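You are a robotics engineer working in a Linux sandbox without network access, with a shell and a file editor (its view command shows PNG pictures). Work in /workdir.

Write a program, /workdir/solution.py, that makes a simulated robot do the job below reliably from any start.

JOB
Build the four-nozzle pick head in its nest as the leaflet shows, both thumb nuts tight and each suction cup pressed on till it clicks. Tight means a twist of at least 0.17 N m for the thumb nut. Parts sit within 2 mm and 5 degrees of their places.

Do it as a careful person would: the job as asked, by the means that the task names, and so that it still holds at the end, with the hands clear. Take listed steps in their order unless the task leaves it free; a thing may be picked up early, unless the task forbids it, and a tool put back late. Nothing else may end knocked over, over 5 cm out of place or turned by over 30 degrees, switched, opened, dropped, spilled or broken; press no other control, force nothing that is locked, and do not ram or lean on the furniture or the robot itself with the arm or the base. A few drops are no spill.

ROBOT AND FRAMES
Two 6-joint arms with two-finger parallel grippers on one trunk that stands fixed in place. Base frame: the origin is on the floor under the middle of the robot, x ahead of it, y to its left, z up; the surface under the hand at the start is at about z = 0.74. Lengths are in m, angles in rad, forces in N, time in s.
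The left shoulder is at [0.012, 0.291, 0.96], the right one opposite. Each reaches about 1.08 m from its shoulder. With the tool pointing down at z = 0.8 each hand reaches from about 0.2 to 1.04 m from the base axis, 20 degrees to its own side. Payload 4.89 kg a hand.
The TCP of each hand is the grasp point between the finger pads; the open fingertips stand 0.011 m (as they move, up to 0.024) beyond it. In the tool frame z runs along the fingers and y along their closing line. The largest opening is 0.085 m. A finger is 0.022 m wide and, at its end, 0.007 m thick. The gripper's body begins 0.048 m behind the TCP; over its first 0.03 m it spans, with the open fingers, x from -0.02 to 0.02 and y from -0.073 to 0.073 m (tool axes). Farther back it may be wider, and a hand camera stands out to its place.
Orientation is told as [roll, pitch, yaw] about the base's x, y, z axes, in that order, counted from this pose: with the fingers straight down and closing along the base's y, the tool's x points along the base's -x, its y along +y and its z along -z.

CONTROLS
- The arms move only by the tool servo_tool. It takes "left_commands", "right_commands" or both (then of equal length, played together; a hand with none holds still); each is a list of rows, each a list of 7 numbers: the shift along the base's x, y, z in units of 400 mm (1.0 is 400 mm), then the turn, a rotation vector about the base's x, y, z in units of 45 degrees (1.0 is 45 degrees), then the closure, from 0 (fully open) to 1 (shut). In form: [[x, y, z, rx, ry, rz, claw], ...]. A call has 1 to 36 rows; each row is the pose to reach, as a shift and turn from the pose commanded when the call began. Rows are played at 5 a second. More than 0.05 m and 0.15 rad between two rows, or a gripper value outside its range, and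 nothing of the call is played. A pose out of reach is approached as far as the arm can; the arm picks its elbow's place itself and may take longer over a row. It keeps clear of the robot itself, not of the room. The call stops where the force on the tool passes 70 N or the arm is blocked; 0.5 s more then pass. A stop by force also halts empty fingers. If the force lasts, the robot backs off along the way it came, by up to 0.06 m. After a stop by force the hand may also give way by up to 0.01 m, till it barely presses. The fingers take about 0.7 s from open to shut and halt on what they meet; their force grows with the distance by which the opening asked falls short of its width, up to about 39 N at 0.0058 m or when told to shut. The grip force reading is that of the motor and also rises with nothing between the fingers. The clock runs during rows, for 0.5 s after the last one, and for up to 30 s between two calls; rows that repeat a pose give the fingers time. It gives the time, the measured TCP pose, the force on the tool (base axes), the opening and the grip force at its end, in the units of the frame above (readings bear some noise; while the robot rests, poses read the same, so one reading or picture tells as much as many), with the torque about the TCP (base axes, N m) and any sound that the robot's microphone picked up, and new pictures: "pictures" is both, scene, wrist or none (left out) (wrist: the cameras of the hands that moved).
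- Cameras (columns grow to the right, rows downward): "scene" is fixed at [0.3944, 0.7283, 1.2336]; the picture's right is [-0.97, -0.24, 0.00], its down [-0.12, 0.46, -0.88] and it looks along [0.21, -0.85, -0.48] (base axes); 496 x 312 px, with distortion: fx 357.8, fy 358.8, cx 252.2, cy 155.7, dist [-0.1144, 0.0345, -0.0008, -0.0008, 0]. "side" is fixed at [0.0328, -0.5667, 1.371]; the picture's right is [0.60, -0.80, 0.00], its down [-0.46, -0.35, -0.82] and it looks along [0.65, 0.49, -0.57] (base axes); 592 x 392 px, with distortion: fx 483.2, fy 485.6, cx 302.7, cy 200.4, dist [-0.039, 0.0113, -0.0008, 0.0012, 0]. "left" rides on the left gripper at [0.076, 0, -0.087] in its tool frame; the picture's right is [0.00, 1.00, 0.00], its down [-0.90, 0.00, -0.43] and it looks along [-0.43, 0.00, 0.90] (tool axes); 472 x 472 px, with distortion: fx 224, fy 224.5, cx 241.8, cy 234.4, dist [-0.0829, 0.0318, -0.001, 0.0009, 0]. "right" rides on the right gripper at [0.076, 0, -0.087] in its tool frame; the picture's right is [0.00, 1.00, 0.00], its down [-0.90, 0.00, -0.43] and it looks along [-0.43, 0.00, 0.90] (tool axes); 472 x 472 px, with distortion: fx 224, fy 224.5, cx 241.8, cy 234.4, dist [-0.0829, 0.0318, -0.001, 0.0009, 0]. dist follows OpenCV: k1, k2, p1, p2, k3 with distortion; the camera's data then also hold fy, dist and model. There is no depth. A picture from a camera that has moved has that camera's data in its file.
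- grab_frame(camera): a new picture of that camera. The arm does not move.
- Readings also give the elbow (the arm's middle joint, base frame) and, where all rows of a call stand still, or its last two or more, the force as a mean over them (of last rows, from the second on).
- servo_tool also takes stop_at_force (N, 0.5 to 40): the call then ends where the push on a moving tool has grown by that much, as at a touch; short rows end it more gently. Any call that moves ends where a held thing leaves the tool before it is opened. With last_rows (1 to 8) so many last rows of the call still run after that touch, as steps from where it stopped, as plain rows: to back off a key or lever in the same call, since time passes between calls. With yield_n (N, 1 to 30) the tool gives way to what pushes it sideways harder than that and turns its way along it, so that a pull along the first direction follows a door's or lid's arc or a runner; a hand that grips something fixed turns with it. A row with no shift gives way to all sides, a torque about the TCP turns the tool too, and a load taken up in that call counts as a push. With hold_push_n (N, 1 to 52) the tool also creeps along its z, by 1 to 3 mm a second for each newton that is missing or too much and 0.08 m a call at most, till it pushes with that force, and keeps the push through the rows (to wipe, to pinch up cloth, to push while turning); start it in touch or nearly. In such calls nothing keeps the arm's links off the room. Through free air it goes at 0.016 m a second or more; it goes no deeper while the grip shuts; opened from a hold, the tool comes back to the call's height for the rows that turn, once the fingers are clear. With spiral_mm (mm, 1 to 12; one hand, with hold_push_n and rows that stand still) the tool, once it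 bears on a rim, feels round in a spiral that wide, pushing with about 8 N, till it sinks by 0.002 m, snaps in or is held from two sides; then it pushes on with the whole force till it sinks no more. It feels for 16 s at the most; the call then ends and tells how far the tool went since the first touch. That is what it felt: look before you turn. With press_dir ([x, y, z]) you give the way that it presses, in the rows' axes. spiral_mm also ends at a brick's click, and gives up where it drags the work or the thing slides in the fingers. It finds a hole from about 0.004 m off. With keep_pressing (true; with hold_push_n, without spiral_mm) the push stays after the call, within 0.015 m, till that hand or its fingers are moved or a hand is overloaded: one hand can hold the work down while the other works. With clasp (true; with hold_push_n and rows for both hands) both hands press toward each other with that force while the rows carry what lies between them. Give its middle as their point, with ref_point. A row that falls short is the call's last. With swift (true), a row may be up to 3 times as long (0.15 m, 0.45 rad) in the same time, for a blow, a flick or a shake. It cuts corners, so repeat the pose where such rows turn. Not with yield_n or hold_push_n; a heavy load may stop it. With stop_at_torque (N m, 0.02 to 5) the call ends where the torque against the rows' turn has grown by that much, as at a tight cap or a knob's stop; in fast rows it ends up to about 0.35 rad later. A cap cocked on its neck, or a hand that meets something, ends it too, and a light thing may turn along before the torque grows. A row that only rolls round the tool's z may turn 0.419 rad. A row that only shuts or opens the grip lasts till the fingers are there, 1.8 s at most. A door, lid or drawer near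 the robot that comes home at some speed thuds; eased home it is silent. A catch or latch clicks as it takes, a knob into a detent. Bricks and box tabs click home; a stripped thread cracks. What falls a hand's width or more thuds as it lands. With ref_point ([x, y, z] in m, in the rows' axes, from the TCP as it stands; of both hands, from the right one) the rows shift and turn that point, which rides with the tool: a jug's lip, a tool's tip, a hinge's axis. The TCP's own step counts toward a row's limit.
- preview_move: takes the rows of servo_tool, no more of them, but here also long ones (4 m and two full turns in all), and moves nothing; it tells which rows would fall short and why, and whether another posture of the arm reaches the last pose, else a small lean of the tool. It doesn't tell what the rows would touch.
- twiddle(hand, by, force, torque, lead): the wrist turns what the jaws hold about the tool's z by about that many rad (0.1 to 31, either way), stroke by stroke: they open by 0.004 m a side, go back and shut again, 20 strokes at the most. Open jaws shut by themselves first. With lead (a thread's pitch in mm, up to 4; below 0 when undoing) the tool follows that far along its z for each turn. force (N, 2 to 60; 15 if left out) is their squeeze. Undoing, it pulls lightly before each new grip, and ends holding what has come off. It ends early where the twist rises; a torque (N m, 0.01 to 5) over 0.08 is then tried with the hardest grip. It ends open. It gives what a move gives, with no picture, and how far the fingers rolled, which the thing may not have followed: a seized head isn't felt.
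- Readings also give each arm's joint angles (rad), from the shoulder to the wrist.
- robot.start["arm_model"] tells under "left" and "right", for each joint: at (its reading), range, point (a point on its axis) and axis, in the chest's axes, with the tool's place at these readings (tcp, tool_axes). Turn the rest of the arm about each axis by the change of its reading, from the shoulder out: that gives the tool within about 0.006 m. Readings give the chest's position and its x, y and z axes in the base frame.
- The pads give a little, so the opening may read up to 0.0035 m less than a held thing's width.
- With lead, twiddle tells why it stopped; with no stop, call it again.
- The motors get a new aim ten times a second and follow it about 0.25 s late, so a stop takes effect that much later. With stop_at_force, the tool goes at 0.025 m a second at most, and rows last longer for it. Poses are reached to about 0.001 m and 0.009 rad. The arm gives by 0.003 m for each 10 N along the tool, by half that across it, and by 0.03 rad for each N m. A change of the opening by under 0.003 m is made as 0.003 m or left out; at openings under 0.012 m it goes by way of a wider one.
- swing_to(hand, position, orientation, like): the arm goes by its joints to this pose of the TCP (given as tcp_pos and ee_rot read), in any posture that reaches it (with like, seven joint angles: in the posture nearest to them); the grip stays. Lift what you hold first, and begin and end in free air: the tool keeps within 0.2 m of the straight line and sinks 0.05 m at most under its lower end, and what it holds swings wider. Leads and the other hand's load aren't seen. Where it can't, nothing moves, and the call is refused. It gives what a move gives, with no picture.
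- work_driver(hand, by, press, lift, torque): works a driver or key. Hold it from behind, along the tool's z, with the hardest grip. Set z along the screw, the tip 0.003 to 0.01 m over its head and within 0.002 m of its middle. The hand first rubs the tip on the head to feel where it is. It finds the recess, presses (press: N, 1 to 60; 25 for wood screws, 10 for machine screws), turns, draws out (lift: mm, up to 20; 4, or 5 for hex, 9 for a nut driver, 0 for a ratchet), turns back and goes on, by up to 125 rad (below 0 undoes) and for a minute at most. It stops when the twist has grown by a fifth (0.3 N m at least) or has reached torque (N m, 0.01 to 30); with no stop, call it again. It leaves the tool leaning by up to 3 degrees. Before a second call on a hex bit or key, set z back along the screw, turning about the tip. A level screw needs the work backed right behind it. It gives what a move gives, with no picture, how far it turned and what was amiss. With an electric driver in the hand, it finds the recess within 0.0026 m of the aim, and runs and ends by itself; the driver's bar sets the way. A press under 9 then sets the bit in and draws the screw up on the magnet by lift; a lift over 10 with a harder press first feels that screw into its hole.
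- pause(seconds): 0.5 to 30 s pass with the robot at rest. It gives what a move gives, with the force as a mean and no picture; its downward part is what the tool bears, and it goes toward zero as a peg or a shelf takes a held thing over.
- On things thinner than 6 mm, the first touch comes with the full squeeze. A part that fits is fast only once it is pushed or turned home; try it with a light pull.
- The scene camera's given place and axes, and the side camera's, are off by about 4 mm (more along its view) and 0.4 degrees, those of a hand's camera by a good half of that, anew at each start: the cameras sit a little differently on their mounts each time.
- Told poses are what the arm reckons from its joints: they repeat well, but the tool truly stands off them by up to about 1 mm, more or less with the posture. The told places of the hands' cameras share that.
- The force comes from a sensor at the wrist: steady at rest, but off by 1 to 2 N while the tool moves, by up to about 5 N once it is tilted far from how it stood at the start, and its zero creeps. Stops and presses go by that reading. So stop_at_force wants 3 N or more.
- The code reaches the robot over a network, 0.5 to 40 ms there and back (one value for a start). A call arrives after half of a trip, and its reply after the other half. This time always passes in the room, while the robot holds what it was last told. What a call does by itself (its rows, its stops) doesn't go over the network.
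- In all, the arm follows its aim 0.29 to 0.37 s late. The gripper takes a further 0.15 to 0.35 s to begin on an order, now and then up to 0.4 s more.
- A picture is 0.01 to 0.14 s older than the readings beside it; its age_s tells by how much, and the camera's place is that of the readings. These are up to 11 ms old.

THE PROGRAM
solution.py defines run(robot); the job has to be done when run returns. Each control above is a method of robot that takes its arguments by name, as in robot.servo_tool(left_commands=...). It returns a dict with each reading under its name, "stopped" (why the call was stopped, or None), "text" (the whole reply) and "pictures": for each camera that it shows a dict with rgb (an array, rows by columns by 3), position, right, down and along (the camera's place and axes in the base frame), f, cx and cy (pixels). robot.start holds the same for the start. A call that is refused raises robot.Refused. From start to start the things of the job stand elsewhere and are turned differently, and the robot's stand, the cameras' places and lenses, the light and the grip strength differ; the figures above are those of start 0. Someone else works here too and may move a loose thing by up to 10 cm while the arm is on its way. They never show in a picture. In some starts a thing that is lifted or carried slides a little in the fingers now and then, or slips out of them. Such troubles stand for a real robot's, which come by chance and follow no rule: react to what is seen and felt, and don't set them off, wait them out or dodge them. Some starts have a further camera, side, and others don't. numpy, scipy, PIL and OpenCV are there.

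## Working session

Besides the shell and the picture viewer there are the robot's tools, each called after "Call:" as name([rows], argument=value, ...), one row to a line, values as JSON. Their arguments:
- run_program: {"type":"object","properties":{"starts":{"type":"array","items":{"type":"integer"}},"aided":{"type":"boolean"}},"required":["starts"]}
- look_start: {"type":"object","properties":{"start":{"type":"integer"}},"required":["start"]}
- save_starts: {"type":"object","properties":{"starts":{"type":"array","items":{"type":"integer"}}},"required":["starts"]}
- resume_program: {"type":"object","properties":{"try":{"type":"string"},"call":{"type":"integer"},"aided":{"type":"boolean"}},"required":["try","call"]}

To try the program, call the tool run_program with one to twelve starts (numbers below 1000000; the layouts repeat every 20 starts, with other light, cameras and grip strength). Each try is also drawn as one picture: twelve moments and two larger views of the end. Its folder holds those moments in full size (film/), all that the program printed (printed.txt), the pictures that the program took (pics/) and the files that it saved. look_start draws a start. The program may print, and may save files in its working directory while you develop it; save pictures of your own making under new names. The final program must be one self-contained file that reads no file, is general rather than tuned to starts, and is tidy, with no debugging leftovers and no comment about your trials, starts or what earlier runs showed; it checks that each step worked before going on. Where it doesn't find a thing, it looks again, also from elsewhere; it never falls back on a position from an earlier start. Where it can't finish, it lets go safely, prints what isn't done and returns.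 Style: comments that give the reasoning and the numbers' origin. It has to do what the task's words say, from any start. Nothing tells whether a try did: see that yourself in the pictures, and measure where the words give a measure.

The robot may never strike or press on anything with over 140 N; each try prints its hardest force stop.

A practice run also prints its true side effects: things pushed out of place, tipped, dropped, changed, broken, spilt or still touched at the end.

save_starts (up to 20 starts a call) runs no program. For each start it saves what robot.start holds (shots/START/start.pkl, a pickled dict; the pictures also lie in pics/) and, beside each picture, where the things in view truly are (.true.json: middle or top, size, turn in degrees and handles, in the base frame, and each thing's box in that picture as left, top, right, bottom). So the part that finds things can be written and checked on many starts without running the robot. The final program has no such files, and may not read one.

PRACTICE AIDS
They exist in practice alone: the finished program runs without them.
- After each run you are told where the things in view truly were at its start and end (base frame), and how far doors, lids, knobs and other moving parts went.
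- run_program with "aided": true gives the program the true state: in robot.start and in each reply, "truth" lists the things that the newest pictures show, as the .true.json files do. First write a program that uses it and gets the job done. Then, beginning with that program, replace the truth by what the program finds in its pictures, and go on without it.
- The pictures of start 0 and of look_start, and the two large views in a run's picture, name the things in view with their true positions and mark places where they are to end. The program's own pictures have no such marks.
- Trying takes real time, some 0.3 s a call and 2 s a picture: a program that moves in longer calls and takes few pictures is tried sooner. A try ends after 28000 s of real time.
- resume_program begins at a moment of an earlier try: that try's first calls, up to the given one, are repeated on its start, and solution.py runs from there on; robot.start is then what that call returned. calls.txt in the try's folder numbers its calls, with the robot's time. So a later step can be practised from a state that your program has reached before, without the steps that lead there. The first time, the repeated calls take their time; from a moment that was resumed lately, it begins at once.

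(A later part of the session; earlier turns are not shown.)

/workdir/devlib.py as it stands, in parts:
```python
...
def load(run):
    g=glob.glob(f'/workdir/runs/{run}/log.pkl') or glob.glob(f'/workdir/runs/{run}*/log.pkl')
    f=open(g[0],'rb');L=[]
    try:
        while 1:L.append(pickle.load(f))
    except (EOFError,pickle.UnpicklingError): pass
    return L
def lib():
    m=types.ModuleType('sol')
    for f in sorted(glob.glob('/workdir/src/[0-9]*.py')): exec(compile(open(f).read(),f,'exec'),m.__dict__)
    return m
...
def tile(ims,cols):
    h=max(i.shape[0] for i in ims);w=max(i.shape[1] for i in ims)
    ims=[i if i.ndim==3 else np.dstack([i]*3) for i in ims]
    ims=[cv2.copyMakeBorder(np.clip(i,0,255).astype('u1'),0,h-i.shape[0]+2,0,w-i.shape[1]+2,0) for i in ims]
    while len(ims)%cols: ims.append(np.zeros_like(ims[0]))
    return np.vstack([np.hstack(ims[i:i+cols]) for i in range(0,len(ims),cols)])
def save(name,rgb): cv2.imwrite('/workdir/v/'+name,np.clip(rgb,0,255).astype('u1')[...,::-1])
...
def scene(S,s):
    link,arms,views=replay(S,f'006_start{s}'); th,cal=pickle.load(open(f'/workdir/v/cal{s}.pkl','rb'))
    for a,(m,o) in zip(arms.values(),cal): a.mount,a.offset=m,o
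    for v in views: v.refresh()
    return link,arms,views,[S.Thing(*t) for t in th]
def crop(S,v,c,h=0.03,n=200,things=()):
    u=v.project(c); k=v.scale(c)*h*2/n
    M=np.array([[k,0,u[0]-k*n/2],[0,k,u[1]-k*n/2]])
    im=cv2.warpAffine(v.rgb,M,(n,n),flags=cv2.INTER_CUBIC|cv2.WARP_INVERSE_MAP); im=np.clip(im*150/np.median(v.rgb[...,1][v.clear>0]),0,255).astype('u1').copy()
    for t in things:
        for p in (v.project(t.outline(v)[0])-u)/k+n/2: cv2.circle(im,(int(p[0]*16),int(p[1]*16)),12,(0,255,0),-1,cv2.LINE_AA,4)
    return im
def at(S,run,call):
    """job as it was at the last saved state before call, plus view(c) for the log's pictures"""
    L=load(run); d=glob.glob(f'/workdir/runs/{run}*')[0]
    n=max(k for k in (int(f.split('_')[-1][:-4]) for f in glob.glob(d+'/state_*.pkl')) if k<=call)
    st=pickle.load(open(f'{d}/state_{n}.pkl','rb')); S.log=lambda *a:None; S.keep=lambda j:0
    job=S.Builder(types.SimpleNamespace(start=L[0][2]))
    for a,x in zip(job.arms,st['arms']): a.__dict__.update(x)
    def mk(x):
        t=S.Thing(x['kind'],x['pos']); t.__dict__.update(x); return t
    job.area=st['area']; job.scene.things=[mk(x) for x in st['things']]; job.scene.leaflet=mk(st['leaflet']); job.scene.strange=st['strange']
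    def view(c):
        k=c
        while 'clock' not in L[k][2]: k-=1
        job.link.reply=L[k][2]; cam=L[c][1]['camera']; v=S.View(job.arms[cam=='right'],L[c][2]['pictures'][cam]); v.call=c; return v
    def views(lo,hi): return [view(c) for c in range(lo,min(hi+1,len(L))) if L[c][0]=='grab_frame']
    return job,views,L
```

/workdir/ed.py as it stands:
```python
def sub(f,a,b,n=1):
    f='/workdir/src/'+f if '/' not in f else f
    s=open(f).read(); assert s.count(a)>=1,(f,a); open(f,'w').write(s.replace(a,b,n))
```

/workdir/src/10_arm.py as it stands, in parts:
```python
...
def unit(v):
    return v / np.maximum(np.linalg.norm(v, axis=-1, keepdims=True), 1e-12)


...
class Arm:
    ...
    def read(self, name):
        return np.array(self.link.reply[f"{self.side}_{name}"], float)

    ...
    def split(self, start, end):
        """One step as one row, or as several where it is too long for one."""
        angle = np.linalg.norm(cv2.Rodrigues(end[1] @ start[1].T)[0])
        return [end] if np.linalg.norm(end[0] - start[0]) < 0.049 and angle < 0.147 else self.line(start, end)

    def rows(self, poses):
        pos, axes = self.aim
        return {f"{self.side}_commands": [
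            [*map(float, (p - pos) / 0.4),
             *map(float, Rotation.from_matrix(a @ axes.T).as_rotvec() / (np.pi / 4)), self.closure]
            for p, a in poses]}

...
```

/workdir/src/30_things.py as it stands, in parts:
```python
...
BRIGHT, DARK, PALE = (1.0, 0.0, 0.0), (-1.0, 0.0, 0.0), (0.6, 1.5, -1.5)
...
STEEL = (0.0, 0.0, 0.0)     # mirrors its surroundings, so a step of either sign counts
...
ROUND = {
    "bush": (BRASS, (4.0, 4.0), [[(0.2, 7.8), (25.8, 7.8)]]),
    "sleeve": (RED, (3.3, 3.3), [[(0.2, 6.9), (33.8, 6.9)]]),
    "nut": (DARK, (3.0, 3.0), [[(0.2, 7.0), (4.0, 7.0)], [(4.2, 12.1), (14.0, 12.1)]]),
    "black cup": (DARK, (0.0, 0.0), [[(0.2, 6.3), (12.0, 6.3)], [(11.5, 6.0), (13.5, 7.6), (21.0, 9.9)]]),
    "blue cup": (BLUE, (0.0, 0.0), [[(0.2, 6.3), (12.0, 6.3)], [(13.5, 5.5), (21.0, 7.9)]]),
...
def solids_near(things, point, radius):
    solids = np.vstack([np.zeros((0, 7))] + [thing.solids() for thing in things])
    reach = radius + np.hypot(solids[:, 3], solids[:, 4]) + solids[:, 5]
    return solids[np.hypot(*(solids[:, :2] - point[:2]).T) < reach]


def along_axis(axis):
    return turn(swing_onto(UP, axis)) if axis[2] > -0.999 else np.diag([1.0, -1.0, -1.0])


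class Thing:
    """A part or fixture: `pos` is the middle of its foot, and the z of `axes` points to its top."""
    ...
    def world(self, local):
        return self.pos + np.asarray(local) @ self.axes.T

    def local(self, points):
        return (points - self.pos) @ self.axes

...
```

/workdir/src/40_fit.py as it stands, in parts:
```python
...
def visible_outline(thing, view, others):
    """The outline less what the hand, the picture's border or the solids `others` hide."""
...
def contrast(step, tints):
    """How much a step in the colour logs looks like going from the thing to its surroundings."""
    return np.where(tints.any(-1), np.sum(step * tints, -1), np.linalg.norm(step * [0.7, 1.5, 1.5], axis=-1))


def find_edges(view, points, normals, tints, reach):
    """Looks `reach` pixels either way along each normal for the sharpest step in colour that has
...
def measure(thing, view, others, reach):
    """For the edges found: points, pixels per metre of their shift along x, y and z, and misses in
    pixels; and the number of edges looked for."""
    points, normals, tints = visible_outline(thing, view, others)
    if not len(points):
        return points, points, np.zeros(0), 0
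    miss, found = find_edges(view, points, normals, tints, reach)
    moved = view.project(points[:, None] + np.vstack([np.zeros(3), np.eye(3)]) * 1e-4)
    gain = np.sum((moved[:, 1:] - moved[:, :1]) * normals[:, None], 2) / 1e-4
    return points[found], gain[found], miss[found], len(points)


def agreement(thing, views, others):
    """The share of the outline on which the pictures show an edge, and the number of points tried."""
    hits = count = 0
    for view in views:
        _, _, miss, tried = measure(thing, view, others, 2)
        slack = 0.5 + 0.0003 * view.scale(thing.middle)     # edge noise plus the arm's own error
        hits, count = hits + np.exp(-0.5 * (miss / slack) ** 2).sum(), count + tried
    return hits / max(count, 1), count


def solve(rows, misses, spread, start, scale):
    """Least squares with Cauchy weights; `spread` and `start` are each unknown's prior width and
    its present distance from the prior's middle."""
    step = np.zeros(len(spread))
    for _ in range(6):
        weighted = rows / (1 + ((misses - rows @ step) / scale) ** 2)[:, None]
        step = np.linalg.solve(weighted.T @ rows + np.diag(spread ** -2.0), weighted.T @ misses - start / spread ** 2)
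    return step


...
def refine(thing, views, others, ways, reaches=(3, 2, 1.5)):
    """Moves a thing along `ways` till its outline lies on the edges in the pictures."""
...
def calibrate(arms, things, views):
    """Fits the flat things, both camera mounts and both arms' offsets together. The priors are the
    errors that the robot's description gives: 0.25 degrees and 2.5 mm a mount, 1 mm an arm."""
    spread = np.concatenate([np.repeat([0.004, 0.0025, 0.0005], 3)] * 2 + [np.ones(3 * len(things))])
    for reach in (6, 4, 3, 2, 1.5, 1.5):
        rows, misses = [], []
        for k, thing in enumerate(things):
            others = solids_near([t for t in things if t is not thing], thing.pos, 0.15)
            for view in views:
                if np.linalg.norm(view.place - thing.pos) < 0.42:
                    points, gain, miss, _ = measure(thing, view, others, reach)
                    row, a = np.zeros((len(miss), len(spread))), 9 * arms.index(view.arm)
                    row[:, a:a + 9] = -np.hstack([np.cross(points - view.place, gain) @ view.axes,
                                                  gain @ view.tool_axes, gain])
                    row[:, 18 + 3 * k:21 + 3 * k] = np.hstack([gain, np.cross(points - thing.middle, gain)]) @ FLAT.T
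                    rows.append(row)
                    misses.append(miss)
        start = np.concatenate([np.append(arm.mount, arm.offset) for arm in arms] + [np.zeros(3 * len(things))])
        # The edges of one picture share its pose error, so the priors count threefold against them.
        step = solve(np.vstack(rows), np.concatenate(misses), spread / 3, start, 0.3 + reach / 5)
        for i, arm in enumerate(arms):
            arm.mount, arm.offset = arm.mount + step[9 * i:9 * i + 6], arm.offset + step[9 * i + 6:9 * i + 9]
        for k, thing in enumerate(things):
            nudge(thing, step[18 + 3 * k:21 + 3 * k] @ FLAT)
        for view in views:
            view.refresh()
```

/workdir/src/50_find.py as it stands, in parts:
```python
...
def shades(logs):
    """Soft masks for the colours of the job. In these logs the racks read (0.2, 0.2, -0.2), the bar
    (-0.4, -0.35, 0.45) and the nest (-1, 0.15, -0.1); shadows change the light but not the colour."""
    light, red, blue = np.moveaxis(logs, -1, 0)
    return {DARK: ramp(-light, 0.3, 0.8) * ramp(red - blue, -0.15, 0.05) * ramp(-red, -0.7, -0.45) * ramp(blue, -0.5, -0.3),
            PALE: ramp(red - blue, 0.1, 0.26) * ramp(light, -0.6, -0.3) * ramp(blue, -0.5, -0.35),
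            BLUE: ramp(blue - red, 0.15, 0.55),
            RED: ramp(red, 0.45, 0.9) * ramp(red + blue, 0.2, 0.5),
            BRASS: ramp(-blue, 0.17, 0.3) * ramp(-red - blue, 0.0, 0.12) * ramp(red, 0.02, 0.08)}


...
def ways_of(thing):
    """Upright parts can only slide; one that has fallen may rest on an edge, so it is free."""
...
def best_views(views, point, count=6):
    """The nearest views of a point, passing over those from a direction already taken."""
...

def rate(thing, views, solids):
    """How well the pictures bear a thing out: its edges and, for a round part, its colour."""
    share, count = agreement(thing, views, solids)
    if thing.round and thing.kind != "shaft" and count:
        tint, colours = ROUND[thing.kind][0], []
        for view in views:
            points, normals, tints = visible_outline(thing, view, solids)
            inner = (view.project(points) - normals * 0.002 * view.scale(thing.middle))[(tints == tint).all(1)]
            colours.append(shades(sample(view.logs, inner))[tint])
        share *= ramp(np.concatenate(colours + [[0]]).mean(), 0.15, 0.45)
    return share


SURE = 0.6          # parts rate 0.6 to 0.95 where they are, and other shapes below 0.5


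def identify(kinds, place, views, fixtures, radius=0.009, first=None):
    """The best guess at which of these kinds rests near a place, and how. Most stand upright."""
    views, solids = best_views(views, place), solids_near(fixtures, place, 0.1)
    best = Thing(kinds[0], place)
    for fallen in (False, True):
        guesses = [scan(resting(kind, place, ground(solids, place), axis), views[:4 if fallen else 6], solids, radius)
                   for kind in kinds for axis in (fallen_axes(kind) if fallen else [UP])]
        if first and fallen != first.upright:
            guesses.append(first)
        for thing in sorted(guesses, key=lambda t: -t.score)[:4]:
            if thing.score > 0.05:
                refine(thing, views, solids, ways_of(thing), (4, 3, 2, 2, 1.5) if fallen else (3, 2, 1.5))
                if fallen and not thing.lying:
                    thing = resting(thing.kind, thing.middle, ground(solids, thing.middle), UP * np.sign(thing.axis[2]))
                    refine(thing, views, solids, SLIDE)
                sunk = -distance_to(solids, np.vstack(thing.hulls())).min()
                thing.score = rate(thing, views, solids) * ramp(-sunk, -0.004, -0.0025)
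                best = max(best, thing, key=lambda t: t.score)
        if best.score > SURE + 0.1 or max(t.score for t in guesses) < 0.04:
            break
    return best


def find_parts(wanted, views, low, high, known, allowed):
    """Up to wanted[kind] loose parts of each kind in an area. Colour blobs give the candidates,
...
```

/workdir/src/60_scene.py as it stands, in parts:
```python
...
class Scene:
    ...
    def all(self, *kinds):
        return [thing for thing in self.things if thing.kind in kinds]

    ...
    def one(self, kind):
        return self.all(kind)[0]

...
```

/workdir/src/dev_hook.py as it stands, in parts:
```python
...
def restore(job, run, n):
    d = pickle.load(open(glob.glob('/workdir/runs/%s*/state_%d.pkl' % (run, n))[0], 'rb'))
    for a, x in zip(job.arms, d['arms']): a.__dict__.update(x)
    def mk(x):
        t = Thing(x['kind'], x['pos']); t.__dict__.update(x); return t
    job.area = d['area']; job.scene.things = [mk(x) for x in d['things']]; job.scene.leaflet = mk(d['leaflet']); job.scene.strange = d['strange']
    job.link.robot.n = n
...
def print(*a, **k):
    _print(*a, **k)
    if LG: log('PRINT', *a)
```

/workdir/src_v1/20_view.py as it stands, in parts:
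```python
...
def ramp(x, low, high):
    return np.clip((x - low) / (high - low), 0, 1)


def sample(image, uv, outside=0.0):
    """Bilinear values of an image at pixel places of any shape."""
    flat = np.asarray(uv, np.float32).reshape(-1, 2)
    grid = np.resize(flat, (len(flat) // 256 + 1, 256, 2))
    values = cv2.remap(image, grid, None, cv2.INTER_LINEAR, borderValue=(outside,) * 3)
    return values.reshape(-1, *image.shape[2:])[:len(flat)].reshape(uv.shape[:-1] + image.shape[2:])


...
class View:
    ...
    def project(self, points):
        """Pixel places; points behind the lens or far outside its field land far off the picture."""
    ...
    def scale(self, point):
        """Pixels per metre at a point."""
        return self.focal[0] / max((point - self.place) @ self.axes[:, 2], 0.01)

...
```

```bash
cd /workdir; python3 - <<'EOF'
from ed import sub
sub('50_find.py','''        if first and fallen != first.upright:
            guesses.append(first)
''','''        blank = max(t.score for t in guesses) < 0.04
        if first and fallen != first.upright:
            guesses.append(first)
''')
sub('50_find.py','if best.score > SURE + 0.1 or max(t.score for t in guesses) < 0.04:','if best.score > SURE + 0.1 or blank:')
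EOF
cat > t10.py <<'EOF'
from devlib import *
import sys
S=lib()
for s in map(int,sys.argv[1:]):
    link,arms,views,known=scene(S,s); leaf=known.pop(); c=known[0].pos
    lo,hi=(c[0]-0.38,-0.62),(c[0]+0.24,0.55)
    allowed=lambda P:(leaf.local(P)[...,1]<-0.004)|(abs(leaf.local(P)[...,0])>0.225+0.6*leaf.local(P)[...,1])
    parts=[S.Thing(*k) for k in pickle.load(open(f'v/parts{s}.pkl','rb'))]
    rack=[k for k in known if k.kind=='shaft rack'][0]; sh=[S.Thing('shaft',rack.world(h)) for h in S.RACK_HOLES]
    S.find_parts({'bush':4,'sleeve':2,'nut':2,'black cup':2,'blue cup':2},views,lo,hi,known+parts+sh,allowed)
    neg=[t for t in S.find_parts.all if t.score>0.25 and all(np.linalg.norm(t.middle-p.middle)>0.012 for p in parts)]
    pickle.dump([(k.kind,k.pos,k.axes) for k in neg],open(f'v/neg{s}.pkl','wb'))
EOF
python3 t10.py 0 1 2 3 4 5 & python3 t10.py 6 8 11 14 15 16; wait
cat > t11.py <<'EOF'
from devlib import *
import sys
S=lib(); rows=[]
for s in (0,1,2,3,4,5,6,8,11,14,15,16):
    link,arms,views,known=scene(S,s); known.pop()
    for lab in('parts','neg'):
        for k in pickle.load(open(f'v/{lab}{s}.pkl','rb')):
            t=S.Thing(*k); vs=S.best_views(views,t.middle); sol=S.solids_near(known,t.middle,0.1); tint=S.ROUND[t.kind][0]; I=[];O=[]
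            for v in vs:
                p,n,ti=S.visible_outline(t,v,sol); m=(ti==tint).all(1); d=n[m]*v.scale(t.middle)
                I.append(S.sample(v.logs,v.project(p[m])-0.002*d)); O.append(S.sample(v.logs,v.project(p[m])+0.003*d))
            I,O=np.vstack(I),np.vstack(O); c=(I-O)@np.array(tint)
            rows.append((t.kind,lab,s,S.rate(t,vs,sol),np.median(I,0),np.percentile(c,[10,25,50]),t.lying,t.middle))
pickle.dump(rows,open('v/rows.pkl','wb'))
for kind in('bush','sleeve','nut','black cup','blue cup'):
    P=[r for r in rows if r[0]==kind and r[1]=='parts']; print('==',kind,'in min',np.min([r[4] for r in P],0),'max',np.max([r[4] for r in P],0))
    for r in sorted(P,key=lambda r:r[5][1])[:5]+sorted([r for r in rows if r[0]==kind and r[1]=='neg'],key=lambda r:-r[3])[:7]: print(r[1],r[2],'%.2f'%r[3],r[4].round(2),r[5].round(2),r[6],r[7].round(2))
EOF
python3 t11.py
```

```text
== bush in min [-0.5239  0.1537 -0.6417] max [-0.1365  0.3486 -0.17  ]
parts 3 0.77 [-0.14  0.15 -0.33] [0.18 0.36 0.5 ] False [0.55 0.37 0.75]
parts 0 0.79 [-0.22  0.18 -0.34] [0.3  0.4  0.52] False [0.66 0.31 0.75]
parts 3 0.82 [-0.19  0.16 -0.33] [0.35 0.4  0.51] False [0.68 0.36 0.75]
parts 5 0.81 [-0.45  0.18 -0.42] [0.27 0.45 0.66] False [ 0.53 -0.1   0.75]
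parts 2 0.86 [-0.48  0.18 -0.36] [0.21 0.48 0.57] False [0.52 0.27 0.75]
neg 5 0.64 [-0.81  0.51 -0.61] [0.04 0.27 0.39] True [ 0.63 -0.57  0.75]
neg 8 0.61 [-0.8   0.5  -0.56] [0.04 0.2  0.36] True [ 0.58 -0.47  0.75]
neg 15 0.58 [-0.3   0.27 -0.53] [0.11 0.15 0.31] True [ 0.6  -0.59  0.75]
neg 14 0.58 [-0.88  0.52 -0.58] [0.06 0.29 0.46] True [ 0.58 -0.52  0.75]
neg 2 0.57 [-0.62  0.27 -0.52] [0.13 0.18 0.29] True [ 0.65 -0.59  0.74]
neg 5 0.56 [-0.78  0.46 -0.55] [-0.02  0.07  0.39] True [ 0.64 -0.49  0.74]
neg 6 0.55 [-0.77  0.51 -0.59] [0.02 0.25 0.35] True [ 0.53 -0.57  0.75]
== sleeve in min [-1.2193  0.8216 -0.1972] max [-0.8231  1.1909 -0.0069]
parts 3 0.75 [-0.82  0.83 -0.19] [0.4  0.48 0.57] False [ 0.57 -0.19  0.77]
parts 6 0.93 [-0.87  0.9  -0.2 ] [0.45 0.53 0.61] False [ 0.6  -0.28  0.77]
parts 4 0.67 [-0.9   0.82 -0.01] [0.52 0.58 0.69] False [ 0.72 -0.36  0.76]
parts 0 0.80 [-1.01  0.84 -0.01] [0.55 0.59 0.73] False [ 0.46 -0.21  0.76]
parts 1 0.81 [-0.97  0.9  -0.01] [0.47 0.61 0.78] False [ 0.38 -0.12  0.76]
== nut in min [-1.5965 -0.0025  0.0191] max [-1.1658  0.1268  0.1002]
parts 8 0.66 [-1.47  0.13  0.02] [-0.18  0.08  0.3 ] False [0.66 0.04 0.76]
parts 6 0.73 [-1.55  0.13  0.02] [-0.08  0.17  0.42] False [ 0.61 -0.09  0.76]
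parts 4 0.87 [-1.2   0.05  0.06] [0.37 0.56 0.78] False [ 0.51 -0.25  0.75]
parts 3 0.85 [-1.34  0.06  0.03] [0.36 0.61 0.82] False [ 0.45 -0.02  0.75]
parts 4 0.80 [-1.34  0.05  0.06] [0.37 0.61 0.89] False [ 0.7  -0.17  0.75]
neg 2 0.56 [-0.85 -0.3  -0.34] [-0.11 -0.04  0.19] True [ 0.73 -0.6   0.76]
neg 4 0.55 [-0.96  0.29 -0.21] [-0.05  0.06  0.95] True [0.24 0.51 0.76]
neg 11 0.55 [-0.65 -0.16 -0.27] [-0.04 -0.01  0.32] True [ 0.83 -0.55  0.76]
neg 1 0.54 [-0.65 -0.24 -0.32] [-0.    0.1   0.27] True [ 0.55 -0.61  0.75]
neg 11 0.53 [-0.69 -0.27 -0.33] [-0.17  0.02  0.16] True [ 0.82 -0.55  0.75]
neg 11 0.53 [-0.68 -0.28 -0.33] [-0.12  0.02  0.23] True [ 0.81 -0.56  0.75]
neg 2 0.52 [-0.9  -0.29 -0.38] [-0.2   0.03  0.22] True [ 0.71 -0.61  0.75]
== black cup in min [-1.5144  0.016  -0.1289] max [-1.0573  0.1767  0.1341]
parts 1 0.65 [-1.24  0.17 -0.07] [-0.24  0.05  0.41] False [0.61 0.05 0.76]
parts 14 0.78 [-1.26  0.17 -0.08] [-0.1   0.26  0.67] False [0.66 0.04 0.76]
parts 3 0.83 [-1.16  0.05  0.13] [0.26 0.52 0.69] False [ 0.41 -0.25  0.76]
parts 8 0.87 [-1.39  0.1   0.02] [0.37 0.65 1.01] False [0.5  0.09 0.76]
parts 2 0.86 [-1.51  0.13 -0.05] [0.49 0.7  0.98] True [0.61 0.05 0.75]
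neg 2 0.51 [-0.62 -0.   -0.01] [0.03 0.11 0.16] True [ 0.59 -0.59  0.74]
neg 2 0.47 [-0.72 -0.17 -0.33] [0.02 0.05 0.15] True [ 0.71 -0.64  0.74]
neg 3 0.44 [-1.01  0.15 -0.15] [-0.07 -0.01  0.61] True [0.55 0.53 0.73]
neg 1 0.43 [-0.73 -0.28 -0.37] [-0.08  0.02  0.15] True [ 0.65 -0.62  0.75]
neg 3 0.43 [-1.18  0.11 -0.  ] [0.02 0.11 0.27] True [ 0.59 -0.11  0.76]
neg 5 0.43 [-1.13  0.15 -0.05] [-0.04  0.1   0.17] True [ 0.72 -0.08  0.76]
neg 2 0.42 [-1.19  0.12 -0.03] [-0.01  0.05  0.26] True [ 0.67 -0.06  0.76]
== blue cup in min [-0.7275 -0.4868  0.406 ] max [-0.4892 -0.3529  0.4987]
parts 4 0.55 [-0.52 -0.41  0.44] [0.14 0.57 0.71] True [ 0.67 -0.17  0.75]
parts 1 0.67 [-0.49 -0.38  0.43] [0.19 0.63 0.76] True [ 0.66 -0.15  0.75]
parts 16 0.89 [-0.7  -0.35  0.41] [0.58 0.65 0.73] False [ 0.83 -0.46  0.75]
parts 0 0.91 [-0.58 -0.39  0.44] [0.56 0.68 0.81] False [ 0.75 -0.16  0.75]
parts 15 0.74 [-0.61 -0.47  0.46] [0.21 0.71 0.79] True [0.65 0.01 0.75]
neg 3 0.55 [-0.7  -0.35  0.45] [-0.05  0.02  0.42] True [ 0.59 -0.53  0.75]
neg 3 0.52 [-0.72 -0.37  0.47] [-0.01  0.08  0.37] True [ 0.61 -0.56  0.76]
neg 2 0.51 [-0.63 -0.38  0.46] [-0.05  0.04  0.52] True [ 0.68 -0.42  0.76]
neg 5 0.49 [-0.7  -0.37  0.45] [-0.04  0.03  0.47] True [ 0.7  -0.52  0.75]
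neg 4 0.49 [-0.59 -0.35  0.45] [-0.02  0.05  0.42] True [ 0.6  -0.47  0.75]
neg 2 0.49 [-0.62 -0.38  0.46] [-0.01  0.03  0.57] True [ 0.65 -0.42  0.75]
neg 3 0.49 [-0.58 -0.36  0.44] [-0.01  0.14  0.4 ] True [ 0.63 -0.46  0.75]
```

```bash
cd /workdir; python3 - <<'EOF'
from ed import sub
s=open('src/50_find.py').read(); i=s.index('def rate('); j=s.index('SURE = ')
s=s[:i]+'''def rate(thing, views, solids):
    """How well the pictures bear a thing out: the share of its outline that lies on an edge. A round
    part also has to stand out from what is round it there, and to have its colour."""
    votes, colours = [np.zeros(0)], [np.zeros(1)]
    for view in views:
        points, normals, tints = visible_outline(thing, view, solids)
        if len(points):
            miss, found = find_edges(view, points, normals, tints, 2)
            scale = view.scale(thing.middle)
            slack = 0.5 + 0.0003 * scale            # edge noise plus the arm's own error
            votes.append(found * np.exp(-0.5 * (miss / slack) ** 2))
            if thing.round:
                tint = ROUND[thing.kind][0]
                inner, outer = (sample(view.logs, view.project(points) + normals * by * scale) for by in (-0.002, 0.0025))
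                votes[-1] *= ramp(contrast(inner - outer, tints), 0.05, 0.27)
                colours.append(shades(inner)[tint][(tints == tint).all(1)])
    votes = np.concatenate(votes)
    return votes.sum() / max(len(votes), 20) * (ramp(np.concatenate(colours).mean(), 0.15, 0.5) if thing.round else 1)


'''+s[j:]
open('src/50_find.py','w').write(s)
sub('50_find.py','''    return {DARK: ramp(-light, 0.3, 0.8) * ramp(red - blue, -0.15, 0.05) * ramp(-red, -0.7, -0.45) * ramp(blue, -0.5, -0.3),''',
'''    grey = ramp(red - blue, -0.15, 0.0) * ramp(-red, -0.55, -0.35) * ramp(blue, -0.4, -0.22)
    return {DARK: ramp(-light, 0.3, 0.8) * grey,
            STEEL: ramp(red - blue, -0.25, -0.1) * ramp(-red, -0.55, -0.35) * ramp(blue, -0.45, -0.3),''')
sub('50_find.py','ramp(-red - blue, 0.0, 0.12) * ramp(red, 0.02, 0.08)','ramp(-red - 0.55 * blue, -0.14, -0.06) * ramp(red, 0.02, 0.08)')
s=open('src/40_fit.py').read(); i=s.index('def agreement('); j=s.index('def solve(')
s=s[:i]+s[j:]
s=s.replace('''pixels; and the number of edges looked for."""''','''pixels."""''').replace("return points, points, np.zeros(0), 0","return points, points, np.zeros(0)").replace("miss[found], len(points)","miss[found]").replace("points, gain, miss, _ = measure","points, gain, miss = measure")
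open('src/40_fit.py','w').write(s)
EOF
cat > t11.py <<'EOF'
from devlib import *
import sys
S=lib(); rows=[]
for s in (0,1,2,3,4,5,6,8,11,14,15,16):
    link,arms,views,known=scene(S,s); known.pop(); rack=[k for k in known if k.kind=='shaft rack'][0]
    for lab in('parts','neg'):
        for k in pickle.load(open(f'v/{lab}{s}.pkl','rb'))+[('shaft',rack.world(h)) for h in S.RACK_HOLES]*(lab=='parts'):
            t=S.Thing(*k); vs=S.best_views(views,t.middle); sol=S.solids_near(known,t.middle,0.1)
            rows.append((t.kind,lab,s,S.rate(t,vs,sol),t.lying,t.middle))
for kind in('bush','sleeve','nut','black cup','blue cup','shaft'):
    P=[r for r in rows if r[0]==kind and r[1]=='parts']; print('==',kind,'median %.2f'%np.median([r[3] for r in P]))
    for l in (sorted(P,key=lambda r:r[3])[:6],sorted([r for r in rows if r[0]==kind and r[1]=='neg'],key=lambda r:-r[3])[:6]): print('  ',' '.join('%d:%.2f%s(%.2f,%.2f)'%(r[2],r[3],'L'*int(r[4]),*r[5][:2]) for r in l))
EOF
python3 t11.py
```

```text
== bush median 0.82
   0:0.62L(0.60,-0.03) 0:0.63L(0.60,-0.13) 0:0.63(0.45,-0.06) 14:0.70L(0.65,-0.04) 3:0.71L(0.46,0.04) 16:0.75(0.75,-0.00)
   1:0.49L(0.60,-0.59) 2:0.48L(0.65,-0.59) 15:0.47L(0.60,-0.59) 3:0.41L(0.60,-0.64) 11:0.37L(0.75,-0.52) 14:0.33L(0.65,-0.64)
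== sleeve median 0.87
   4:0.67(0.72,-0.36) 3:0.75(0.57,-0.19) 4:0.78(0.75,-0.11) 16:0.78(0.84,-0.50) 0:0.80(0.46,-0.21) 16:0.80(0.85,-0.41)
   
== nut median 0.89
   8:0.54(0.66,0.04) 6:0.65(0.61,-0.09) 16:0.67L(0.61,-0.12) 4:0.80(0.70,-0.17) 1:0.81(0.51,0.04) 3:0.84(0.73,-0.31)
   4:0.47L(0.24,0.51) 3:0.41L(0.24,0.52) 14:0.40L(0.29,0.52) 15:0.40L(0.78,0.16) 6:0.36L(0.23,0.47) 11:0.36L(0.83,-0.55)
== black cup median 0.92
   1:0.58(0.61,0.05) 14:0.73(0.66,0.04) 3:0.79(0.41,-0.25) 1:0.80(0.43,0.01) 3:0.82(0.66,-0.38) 8:0.85(0.50,0.09)
   3:0.42L(0.55,0.53) 15:0.40L(0.78,0.15) 2:0.38L(0.67,-0.06) 3:0.37L(0.59,-0.11) 16:0.36L(0.70,0.42) 14:0.35L(0.65,-0.05)
== blue cup median 0.93
   4:0.54L(0.67,-0.17) 1:0.64L(0.66,-0.15) 15:0.71L(0.65,0.01) 4:0.87(0.68,-0.24) 0:0.87(0.75,-0.16) 1:0.88(0.53,-0.06)
   2:0.49L(0.65,-0.42) 5:0.48L(0.70,-0.52) 3:0.48L(0.59,-0.53) 0:0.48L(0.63,-0.52) 2:0.48L(0.68,-0.42) 4:0.47L(0.60,-0.47)
== shaft median 0.54
   5:0.43(0.64,0.09) 0:0.46(0.72,0.13) 5:0.47(0.62,0.06) 3:0.47(0.51,0.12) 3:0.47(0.51,0.08) 0:0.48(0.71,0.17)
   
```

```bash
cd /workdir; cat > t9.py <<'EOF'
from devlib import *
S=lib(); job,views,L=at(S,'013_start1',433); sc=job.scene; ims=[]
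for lo,hi,p,a in((433,436,[0.651,-0.156,0.748],[0.962,0.273,0]),(448,451,[0.496,-0.084,0.748],[0.874,-0.484,0.046])):
    vs=views(lo,hi); t=S.Thing('blue cup',p,S.along_axis(S.unit(np.array(a)))); S.refine(t,vs,[],S.ways_of(t)); print(t.pos,t.axis,S.rate(t,vs,np.zeros((0,7))))
    ims+=[crop(S,v,t.middle,0.02,330,[t]) for v in vs]
for c,x in((432,-0.013),(478,0.039),(402,-0.039),(417,0.013)):
    v=views(c,c)[0]; b=sc.one('block'); t=S.Thing('blue cup' if c>420 else 'black cup',b.world([x,0,0.0705])); ims.append(crop(S,v,t.middle,0.02,330,[t]))
save('a.png',tile(ims,4))
EOF
python3 t9.py
```

```text
[ 0.6511 -0.1568  0.7521] [ 0.912   0.3911 -0.1237] 0.22502982133168722
[ 0.4951 -0.0833  0.7449] [ 0.8976 -0.4374 -0.0548] 0.31987705775751735
```

View /workdir/v/a.png

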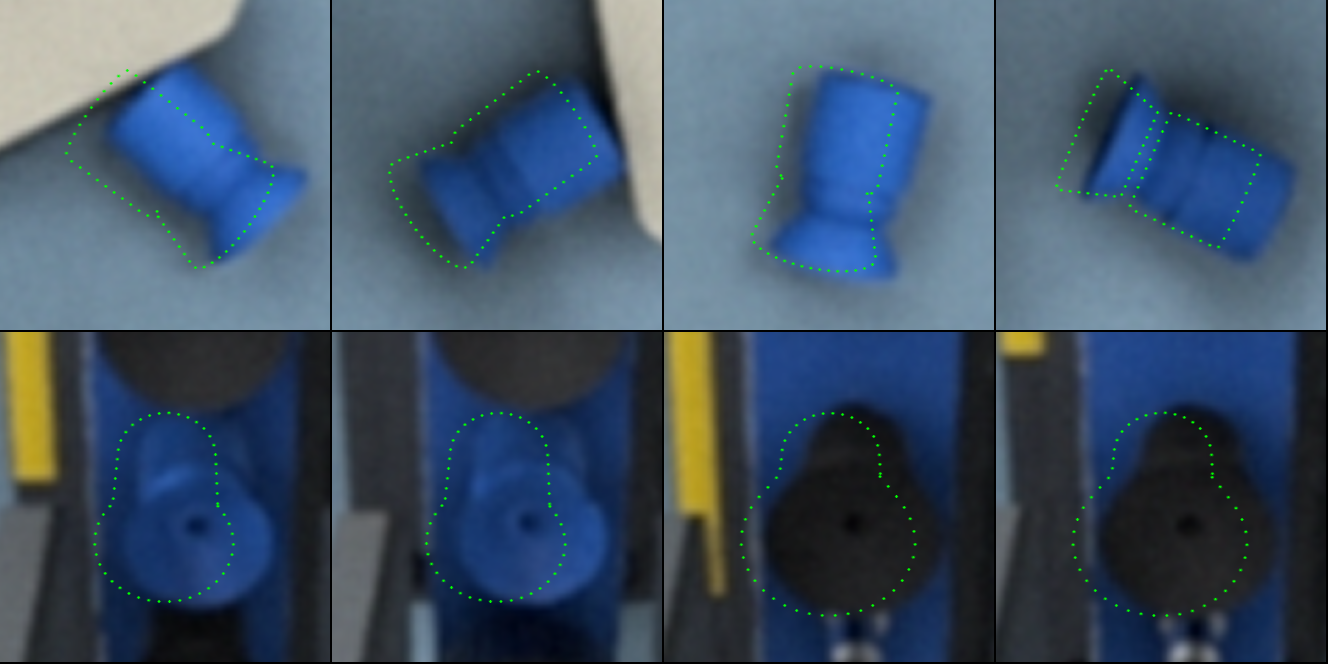

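```bash
cd /workdir; sed -i "s#d=glob.glob(f'/workdir/runs/{run}\*')\[0\]#d=f'/workdir/runs/{run}'#" devlib.py; sed -i "s#glob.glob('/workdir/runs/%s\*/state_%d.pkl' % (run, n))\[0\]#'/workdir/runs/%s/state_%d.pkl' % (run, n)#" src/dev_hook.py; python3 t9.py
```

```text
[ 0.651  -0.1559  0.7479] [ 0.9572  0.2879 -0.0293] 0.6246980459761857
[ 0.4957 -0.0842  0.7484] [ 0.8757 -0.4811  0.0414] 0.6998735229409339
```

View /workdir/v/a.png

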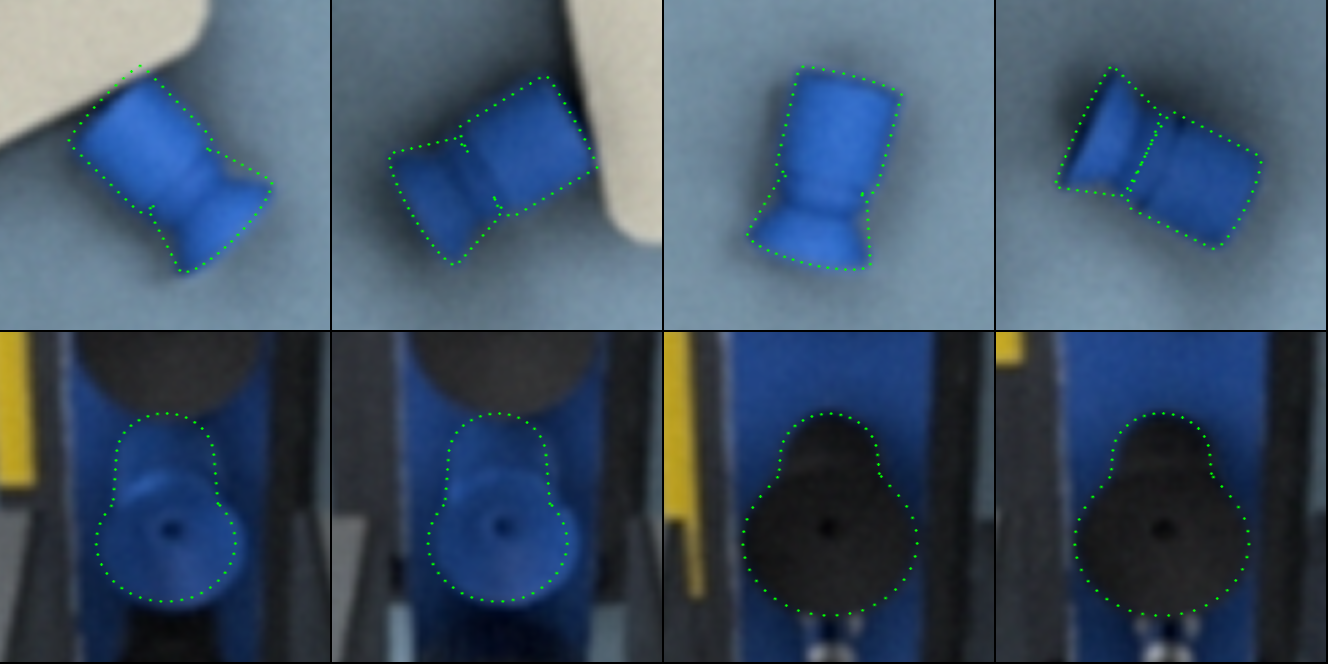

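```bash
cd /workdir; for r in 0 9; do echo "=== $r"; grep -v -e 'grip' -e 'local' -e STEP runs/013_start$r/dev.txt | sed -e 's/stopped in row . (\(left\|right\) hand): touch//' | cut -c1-130 | awk '{printf "%s%s", $0, (NR%2? "   |   ":"\n")}'; done
```

```text
=== 0
#49 14s survey nest 0.65 rack 0.92 shaft rack 0.91 block 0.91 bar 0.84 shaft 0.72 shaft 0.70 shaft 0.66 shaft 0.69 blue cup 0.95 b   |   #55 14s inspect bush [0.588 -0.133 0.757] [0.994 0.019 0.108] 0.689
#55 15s ASIDE bush [0.588 -0.133 0.757] [0.994 0.019 0.108] -> [0.492 0.065 0.748] [0.994 0.019 0.108]   |   #58 15s hover bush right [-0.035 -0.028 0] 0.542
#63 15s lower [0.307 -0.476 -0.727] [0 0.4 0.9]    |   #66 15s placed bush [0.521 -0.603 0] 0.933
#70 15s inspect bush [0.615 -0.027 0.759] [-0.999 0.04 -0.002] 0.63   |   #70 15s ASIDE bush [0.589 -0.026 0.759] [0.999 -0.04 0.002] -> [0.415 0.02 0.74] [-0 -0 1]
#73 15s hover bush right [-0.105 1.279 0] 0.595   |   #79 16s lower [0.324 -0.011 0.524] [-1.2 -0.5 0.7] 
#82 16s placed bush [2.191 0.55 0] 0.919   |   #85 16s hover block right [0.321 -0.05 0] 0.939
#92 16s lower [0.28 -0.204 3.2] [0.1 -0.1 -3.9]    |   #95 16s placed block [0.509 0.627 0] 0.925
#98 16s hover bush right [0.131 0.096 0] 0.887   |   #105 16s lower [-0.084 0.092 -0.2] [-0.8 -0.1 1] 
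#108 16s placed bush [0.85 0.722 0] 0.922   |   #111 16s hover bush right [-0.405 -0.568 0] 0.879
#118 16s lower [-0.419 0.055 0.1] [-0.5 -0.1 1.1]    |   #121 16s placed bush [0.521 0.948 0] 0.875
#125 17s hover bush left [0.108 -0.287 0] 0.908   |   #132 17s lower [-0.095 -0.481 -0.1] [-0.1 -0.7 0.5] 
#135 17s placed bush [0.925 0.321 0] 0.871   |   #139 17s inspect bush [0.519 0.065 0.747] [-1 -0.017 0.016] 0.929
#139 17s ASIDE bush [0.493 0.064 0.748] [1 0.017 -0.016] -> [0.505 0.065 0.74] [0 0 1]   |   #144 18s hover bush right [-0.086 0.079 0] 0.681
#150 18s lower [0.103 -0.252 0.641] [-0.8 0.1 0.6]    |   #153 18s placed bush [1.382 -0.309 0] 0.785
#158 18s hover bush right [0.564 0.132 0] 0.89   |   #165 18s lower [-0.419 0.135 -0.1] [-0.5 -0.1 1.3] 
#168 18s placed bush [0.62 0.748 0] 0.89   |   #171 18s hover shaft right [0.195 2.37 0] 0.525
#178 18s lower [0.285 0.677 0.1] [-0.4 0.3 1.1]    |   #181 18s placed shaft [0.508 -1.204 0] 0.768
#184 19s hover shaft right [0.143 0.128 0] 0.665   |   #191 19s lower [0.742 -0.317 0.1] [-0.7 0.3 0.2] 
#194 19s placed shaft [1.002 -0.657 0] 0.786   |   #197 19s hover shaft right [-0.108 0.473 0] 0.65
#204 19s lower [-0.402 0.414 -0.1] [-0.2 0.3 1.2]    |   #207 19s placed shaft [0.459 -0.344 0] 0.714
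#211 19s hover shaft left [0.051 1.226 0] 0.632   |   #218 19s lower [-0.1 0.435 -0.2] [0.1 -0.6 1.1] 
#221 20s placed shaft [0.683 0.109 0] 0.709   |   #224 20s hover sleeve left [0.332 -0.296 0] 0.919
#231 20s lower [0.413 -0.358 -0] [-0.3 -0.8 0.5]    |   #234 20s placed sleeve [0.779 -0.001 0] 0.799
#238 20s hover sleeve right [0.358 -0.272 0] 0.912   |   #245 20s lower [0.241 0.474 47.9] [-0.6 0 -0.4] 
#246 20s spiral [-0.559 -2.126 -0] stopped in row 2 (right hand): it sank and bears again, or is held from two sides; the commande   |   #247 20s lower [-0.559 -2.126 -0] [0.1 0.3 0.6] 
#250 20s placed sleeve [0.326 -0.713 0] 0.823   |   #254 20s hover bar right [-0.035 0.235 0] 0.944
#261 20s lower [0.368 0.036 0.4] [-0.3 -0.3 0.3]    |   #264 20s placed bar [0.413 0.266 0] 0.658
#267 21s hover nut right [-0.304 0.776 0] 0.867   |   #274 21s touch [0.082 -0.177 6.4]
#275 21s twiddle [-0.518 -1.377 4.3] 19.4 0.0372 fingers rolled: 19.373 / strokes: 7   |   #277 21s twiddle [0.282 -0.477 4.5] 35.1 0.0363 fingers rolled: 15.708 / strokes: 6
#279 21s twiddle [-0.418 -0.577 5.9] 38.3 0.0363 fingers rolled: 3.176 / strokes: 4 / stopped: the twist at the wrist rose to the    |   #282 21s placed nut [0.026 0.122 0] 0.836
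#285 21s hover nut right [-0.361 0.919 0] 0.893   |   #292 21s touch [-0.07 0.218 6.5]
#293 21s twiddle [-0.87 -0.782 2.8] 19.7 0.0376 fingers rolled: 19.722 / strokes: 7   |   #295 21s twiddle [-1.47 0.318 3.9] 35.4 0.0376 fingers rolled: 15.708 / strokes: 6
#297 22s twiddle [-0.67 -0.282 4.9] 37.7 0.0376 fingers rolled: 2.251 / strokes: 3 / stopped: the twist at the wrist rose to the t   |   #300 22s placed nut [0.139 -0.372 0] 0.82
#303 22s hover black cup right [0.179 0.023 0] 0.975   |   #310 22s touch [0.423 0.192 8.6]
#311 22s press [0.523 0.392 0.2] [-3.2 -2.1 17.9] False None   |   #315 22s placed black cup [0.203 -0.236 0] 0.929
#318 22s hover black cup right [0.219 0.393 0] 0.98   |   #325 22s touch [-0.145 0.198 8]
#326 22s press [0.055 0.398 0.1] [-4.1 -2.8 18.2] False None   |   #330 22s placed black cup [0.442 -0.401 0] 0.904
#333 22s hover blue cup right [0.178 0.154 0] 0.965   |   #340 23s touch [0.083 0.364 7.6]
#341 23s press [0.483 0.664 -0.1] [-1.4 -0.5 17.5] False None   |   #345 23s placed blue cup [-1.848 -0.482 0] 0.276
#348 23s hover blue cup right [0.241 -0.248 0] 0.973   |   #355 23s touch [0.516 -0.233 7.1]
#356 23s press [0.516 -0.133 0.3] [-1 -1.1 17.9] False None   |   #360 23s placed blue cup [-0.153 -0.559 0] 0.217
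#361 23s PRINT left [] cpu 23 clock 826   |   === 9
#49 13s survey nest 0.68 rack 0.97 shaft rack 0.87 block 0.94 bar 0.96 shaft 0.75 shaft 0.79 shaft 0.71 shaft 0.66 black cup 0.97    |   #52 13s hover block left [-0.11 -0.062 0] 0.96
#59 14s lower [0.395 -0.038 0.1] [0 0.3 -2.1]    |   #62 14s placed block [0.01 -0.02 0] 0.962
#65 14s hover bush left [-0.335 0.015 0] 0.866   |   #72 14s lower [0.06 -0.211 -0.1] [-0.3 -0.4 1.2] 
#75 14s placed bush [-0.077 -0.223 0] 0.899   |   #79 14s hover bush left [0.007 -0.343 0] 0.813
#87 14s lower [-0.088 -0.499 3.8] [-0.1 -0.3 1]    |   #90 14s placed bush [0.171 0.238 0] 0.88
#93 14s hover bush left [0.452 -0.146 0] 0.897   |   #100 15s lower [0.646 -0.465 12.7] [-0.6 -0.2 -0.2] 
#101 15s spiral [-2.054 0.335 0.3] stopped in row 2 (left hand): it sank and bears again, or is held from two sides; the commanded   |   #102 15s lower [-1.954 0.335 0.1] [0.4 -0.6 0.3] 
#105 15s placed bush [-0.367 0.191 0] 0.889   |   #108 15s hover bush left [0.345 -0.23 0] 0.906
#112 15s PRINT the left hand was stopped: stopped in row 9 (left hand): the held thing left the tool; the commanded pose is now th   |   #124 15s hover bush left [0.291 -0.207 0] 0.915
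#131 16s lower [-0.104 0.241 -0.1] [0 -0.5 0.2]    |   #134 16s placed bush [-0.297 0.822 0] 0.887
#137 16s hover shaft left [-0.187 0.458 0] 0.596   |   #144 16s lower [0.29 -0.31 -0.1] [0.3 0.4 0.8] 
#147 16s placed shaft [-0.403 -0.748 0] 0.712   |   #150 16s hover shaft left [0.047 0.546 0] 0.649
#157 16s lower [0.39 0.363 -0.1] [0.1 -0.2 0.9]    |   #160 16s placed shaft [0.373 0.962 0] 0.721
#163 16s hover shaft left [-0.116 0.33 0] 0.669   |   #170 16s lower [0.049 0.368 0.1] [-0.2 -0.3 0.5] 
#173 16s placed shaft [-0.488 -0.317 0] 0.662   |   #177 17s inspect shaft [0.709 0.207 0.758] [0 0 1] 0.424
#206 18s hover shaft left [-0.437 -0.572 0] 0.707   |   #213 18s lower [0.184 -0.366 0.1] [-0.3 -0.1 0.2] 
#216 18s placed shaft [-0.797 1.145 0] 0.798   |   #219 18s hover sleeve left [-0.218 0.596 0] 0.918
#226 18s lower [-0.002 -0.149 -0.1] [-0.6 0 -0.1]    |   #229 18s placed sleeve [-0.371 0.328 0] 0.848
#233 19s hover sleeve right [-0.114 0.291 0] 0.891   |   #240 19s lower [0.157 0.171 -0.2] [-0.2 0.6 2.1] 
#243 19s placed sleeve [0.025 0.425 0] 0.883   |   #247 19s hover bar left [0.394 -0.272 0] 0.967
#254 19s lower [0.872 0.38 14.9] [0 0 -1.2]    |   #255 19s spiral [-8.228 1.48 1.9] None
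#256 19s lower [-7.728 1.38 1.5] [1.6 -1.2 -1]    |   #259 19s placed bar [0.677 0.779 0] 0.737
#262 19s hover nut left [0.05 -0.304 0] 0.939   |   #269 19s touch [-0.718 -0.299 6.3]
#270 20s twiddle [-0.518 0.001 5] 17.1 0.0376 fingers rolled: 17.104 / strokes: 6   |   #272 20s twiddle [-0.418 0.401 3.1] 32.8 0.0376 fingers rolled: 15.708 / strokes: 6
#274 20s twiddle [-0.818 0.201 5] 38.3 0.0376 fingers rolled: 5.445 / strokes: 5 / stopped: the twist at the wrist rose to the tor   |   #277 20s placed nut [0.837 0.454 0] 0.771
#281 20s hover nut right [-0.143 0.093 0] 0.879   |   #288 20s touch [0.02 -0.452 6.1]
#289 20s twiddle [-0.28 -1.252 4.7] 19.5 0.0376 fingers rolled: 19.548 / strokes: 7   |   #291 20s twiddle [-0.58 -0.752 3.6] 35.3 0.0376 fingers rolled: 15.708 / strokes: 6
#293 20s twiddle [-0.58 -1.152 4.6] 37.6 0.0376 fingers rolled: 2.374 / strokes: 4 / stopped: the twist at the wrist rose to the t   |   #296 20s placed nut [-0.025 -0.314 0] 0.838
#299 21s hover black cup right [-0.241 -0.513 0] 0.967   |   #306 21s touch [0.415 0.517 8.4]
#307 21s press [0.515 0.617 0.1] [0.1 -1.4 17.2] False None   |   #311 21s placed black cup [0.043 -0.174 0] 0.871
#314 21s hover black cup right [0.177 -0.367 0] 0.95   |   #321 21s touch [-0.592 0.214 7.2]
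#322 21s press [-0.192 0.514 -0.1] [-3.7 -2.7 18.4] False None   |   #326 21s placed black cup [0.191 -0.229 0] 0.835
#329 21s hover blue cup right [0.024 -0.348 0] 0.931   |   #336 21s touch [0.362 -0.22 6.8]
#337 21s press [0.762 0.28 -0.5] [-1.9 -3.2 19.1] False None   |   #341 21s placed blue cup [1.181 -0.89 0] 0.248
#347 22s hover blue cup left [-0.164 0.299 0] 0.951   |   #354 22s touch [0.291 0.183 8.5]
#355 22s press [0.991 -0.317 -0.3] [-2 1 16.7] False None   |   #359 22s placed blue cup [-0.138 0.875 0] 0.472
#361 22s PRINT left [] cpu 22 clock 818   |   
```

```bash
cd /workdir; cat > t12.py <<'EOF'
from devlib import *
import re,sys
S=lib()
NAME={'bush':'guide bush','shaft':'nozzle shaft','sleeve':'spacer sleeve','bar':'keeper bar','block':'manifold block','black cup':'suction cup','blue cup':'suction cup'}
for run in sys.argv[1:]:
    job,views,L=at(S,run,10000); lines=open(f'runs/{run}/dev.txt').read().split('\n'); print('==',run)
    for l in lines:
        m=re.match(r'#(\d+) \d+s (\w+) ?(.*)',l)
        if not m: continue
        c=int(m[1])
        if m[2]=='hover': kind=re.match(r'(.*?) (left|right)',m[3])[1]
        if m[2]=='grip': g=c+1
        if m[2]=='local' and kind in NAME:
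            o=[]
            for k in(g,c):
                v=views(k,k)[0]; T=[t for t in L[k][2]['truth'] if t['name']==NAME[kind]] if isinstance(L[k][2]['truth'],list) else None
                t=min(T,key=lambda t:np.linalg.norm(v.tool_pos-t['centre'])); o.append(((np.array(t['centre'])-v.tool_pos)@v.tool_axes*1000,t['tilt'],t['yaw']))
            d=o[1][0]-o[0][0]
            if np.abs(d).max()>1.3 or o[1][1]>1: print(c,kind,'slide',d.round(1),'tilt',o[0][1],o[1][1])
EOF
python3 t12.py 013_start0 013_start1 013_start9 013_start15
```

```text
== 013_start0
323 black cup slide [ 0.   0.2 -0.1] tilt 2 2
== 013_start1
331 sleeve slide [0.6 0.5 0.2] tilt 180 180
345 bar slide [ 0.1 -0.5  2.9] tilt 0 0
395 black cup slide [-0.4 -0.2  0.4] tilt 2 2
410 black cup slide [-0.1 -0.5  0.6] tilt 2 2
425 blue cup slide [ 0.3  0.7 -0.2] tilt 2 2
471 blue cup slide [-0.2 -0.3  0.1] tilt 2 2
== 013_start9
85 bush slide [ 0.8 -0.4  4.6] tilt 1 0
304 black cup slide [-0.2 -0.2  0.6] tilt 2 2
319 black cup slide [-0.7 -0.   0.3] tilt 2 2
== 013_start15
```

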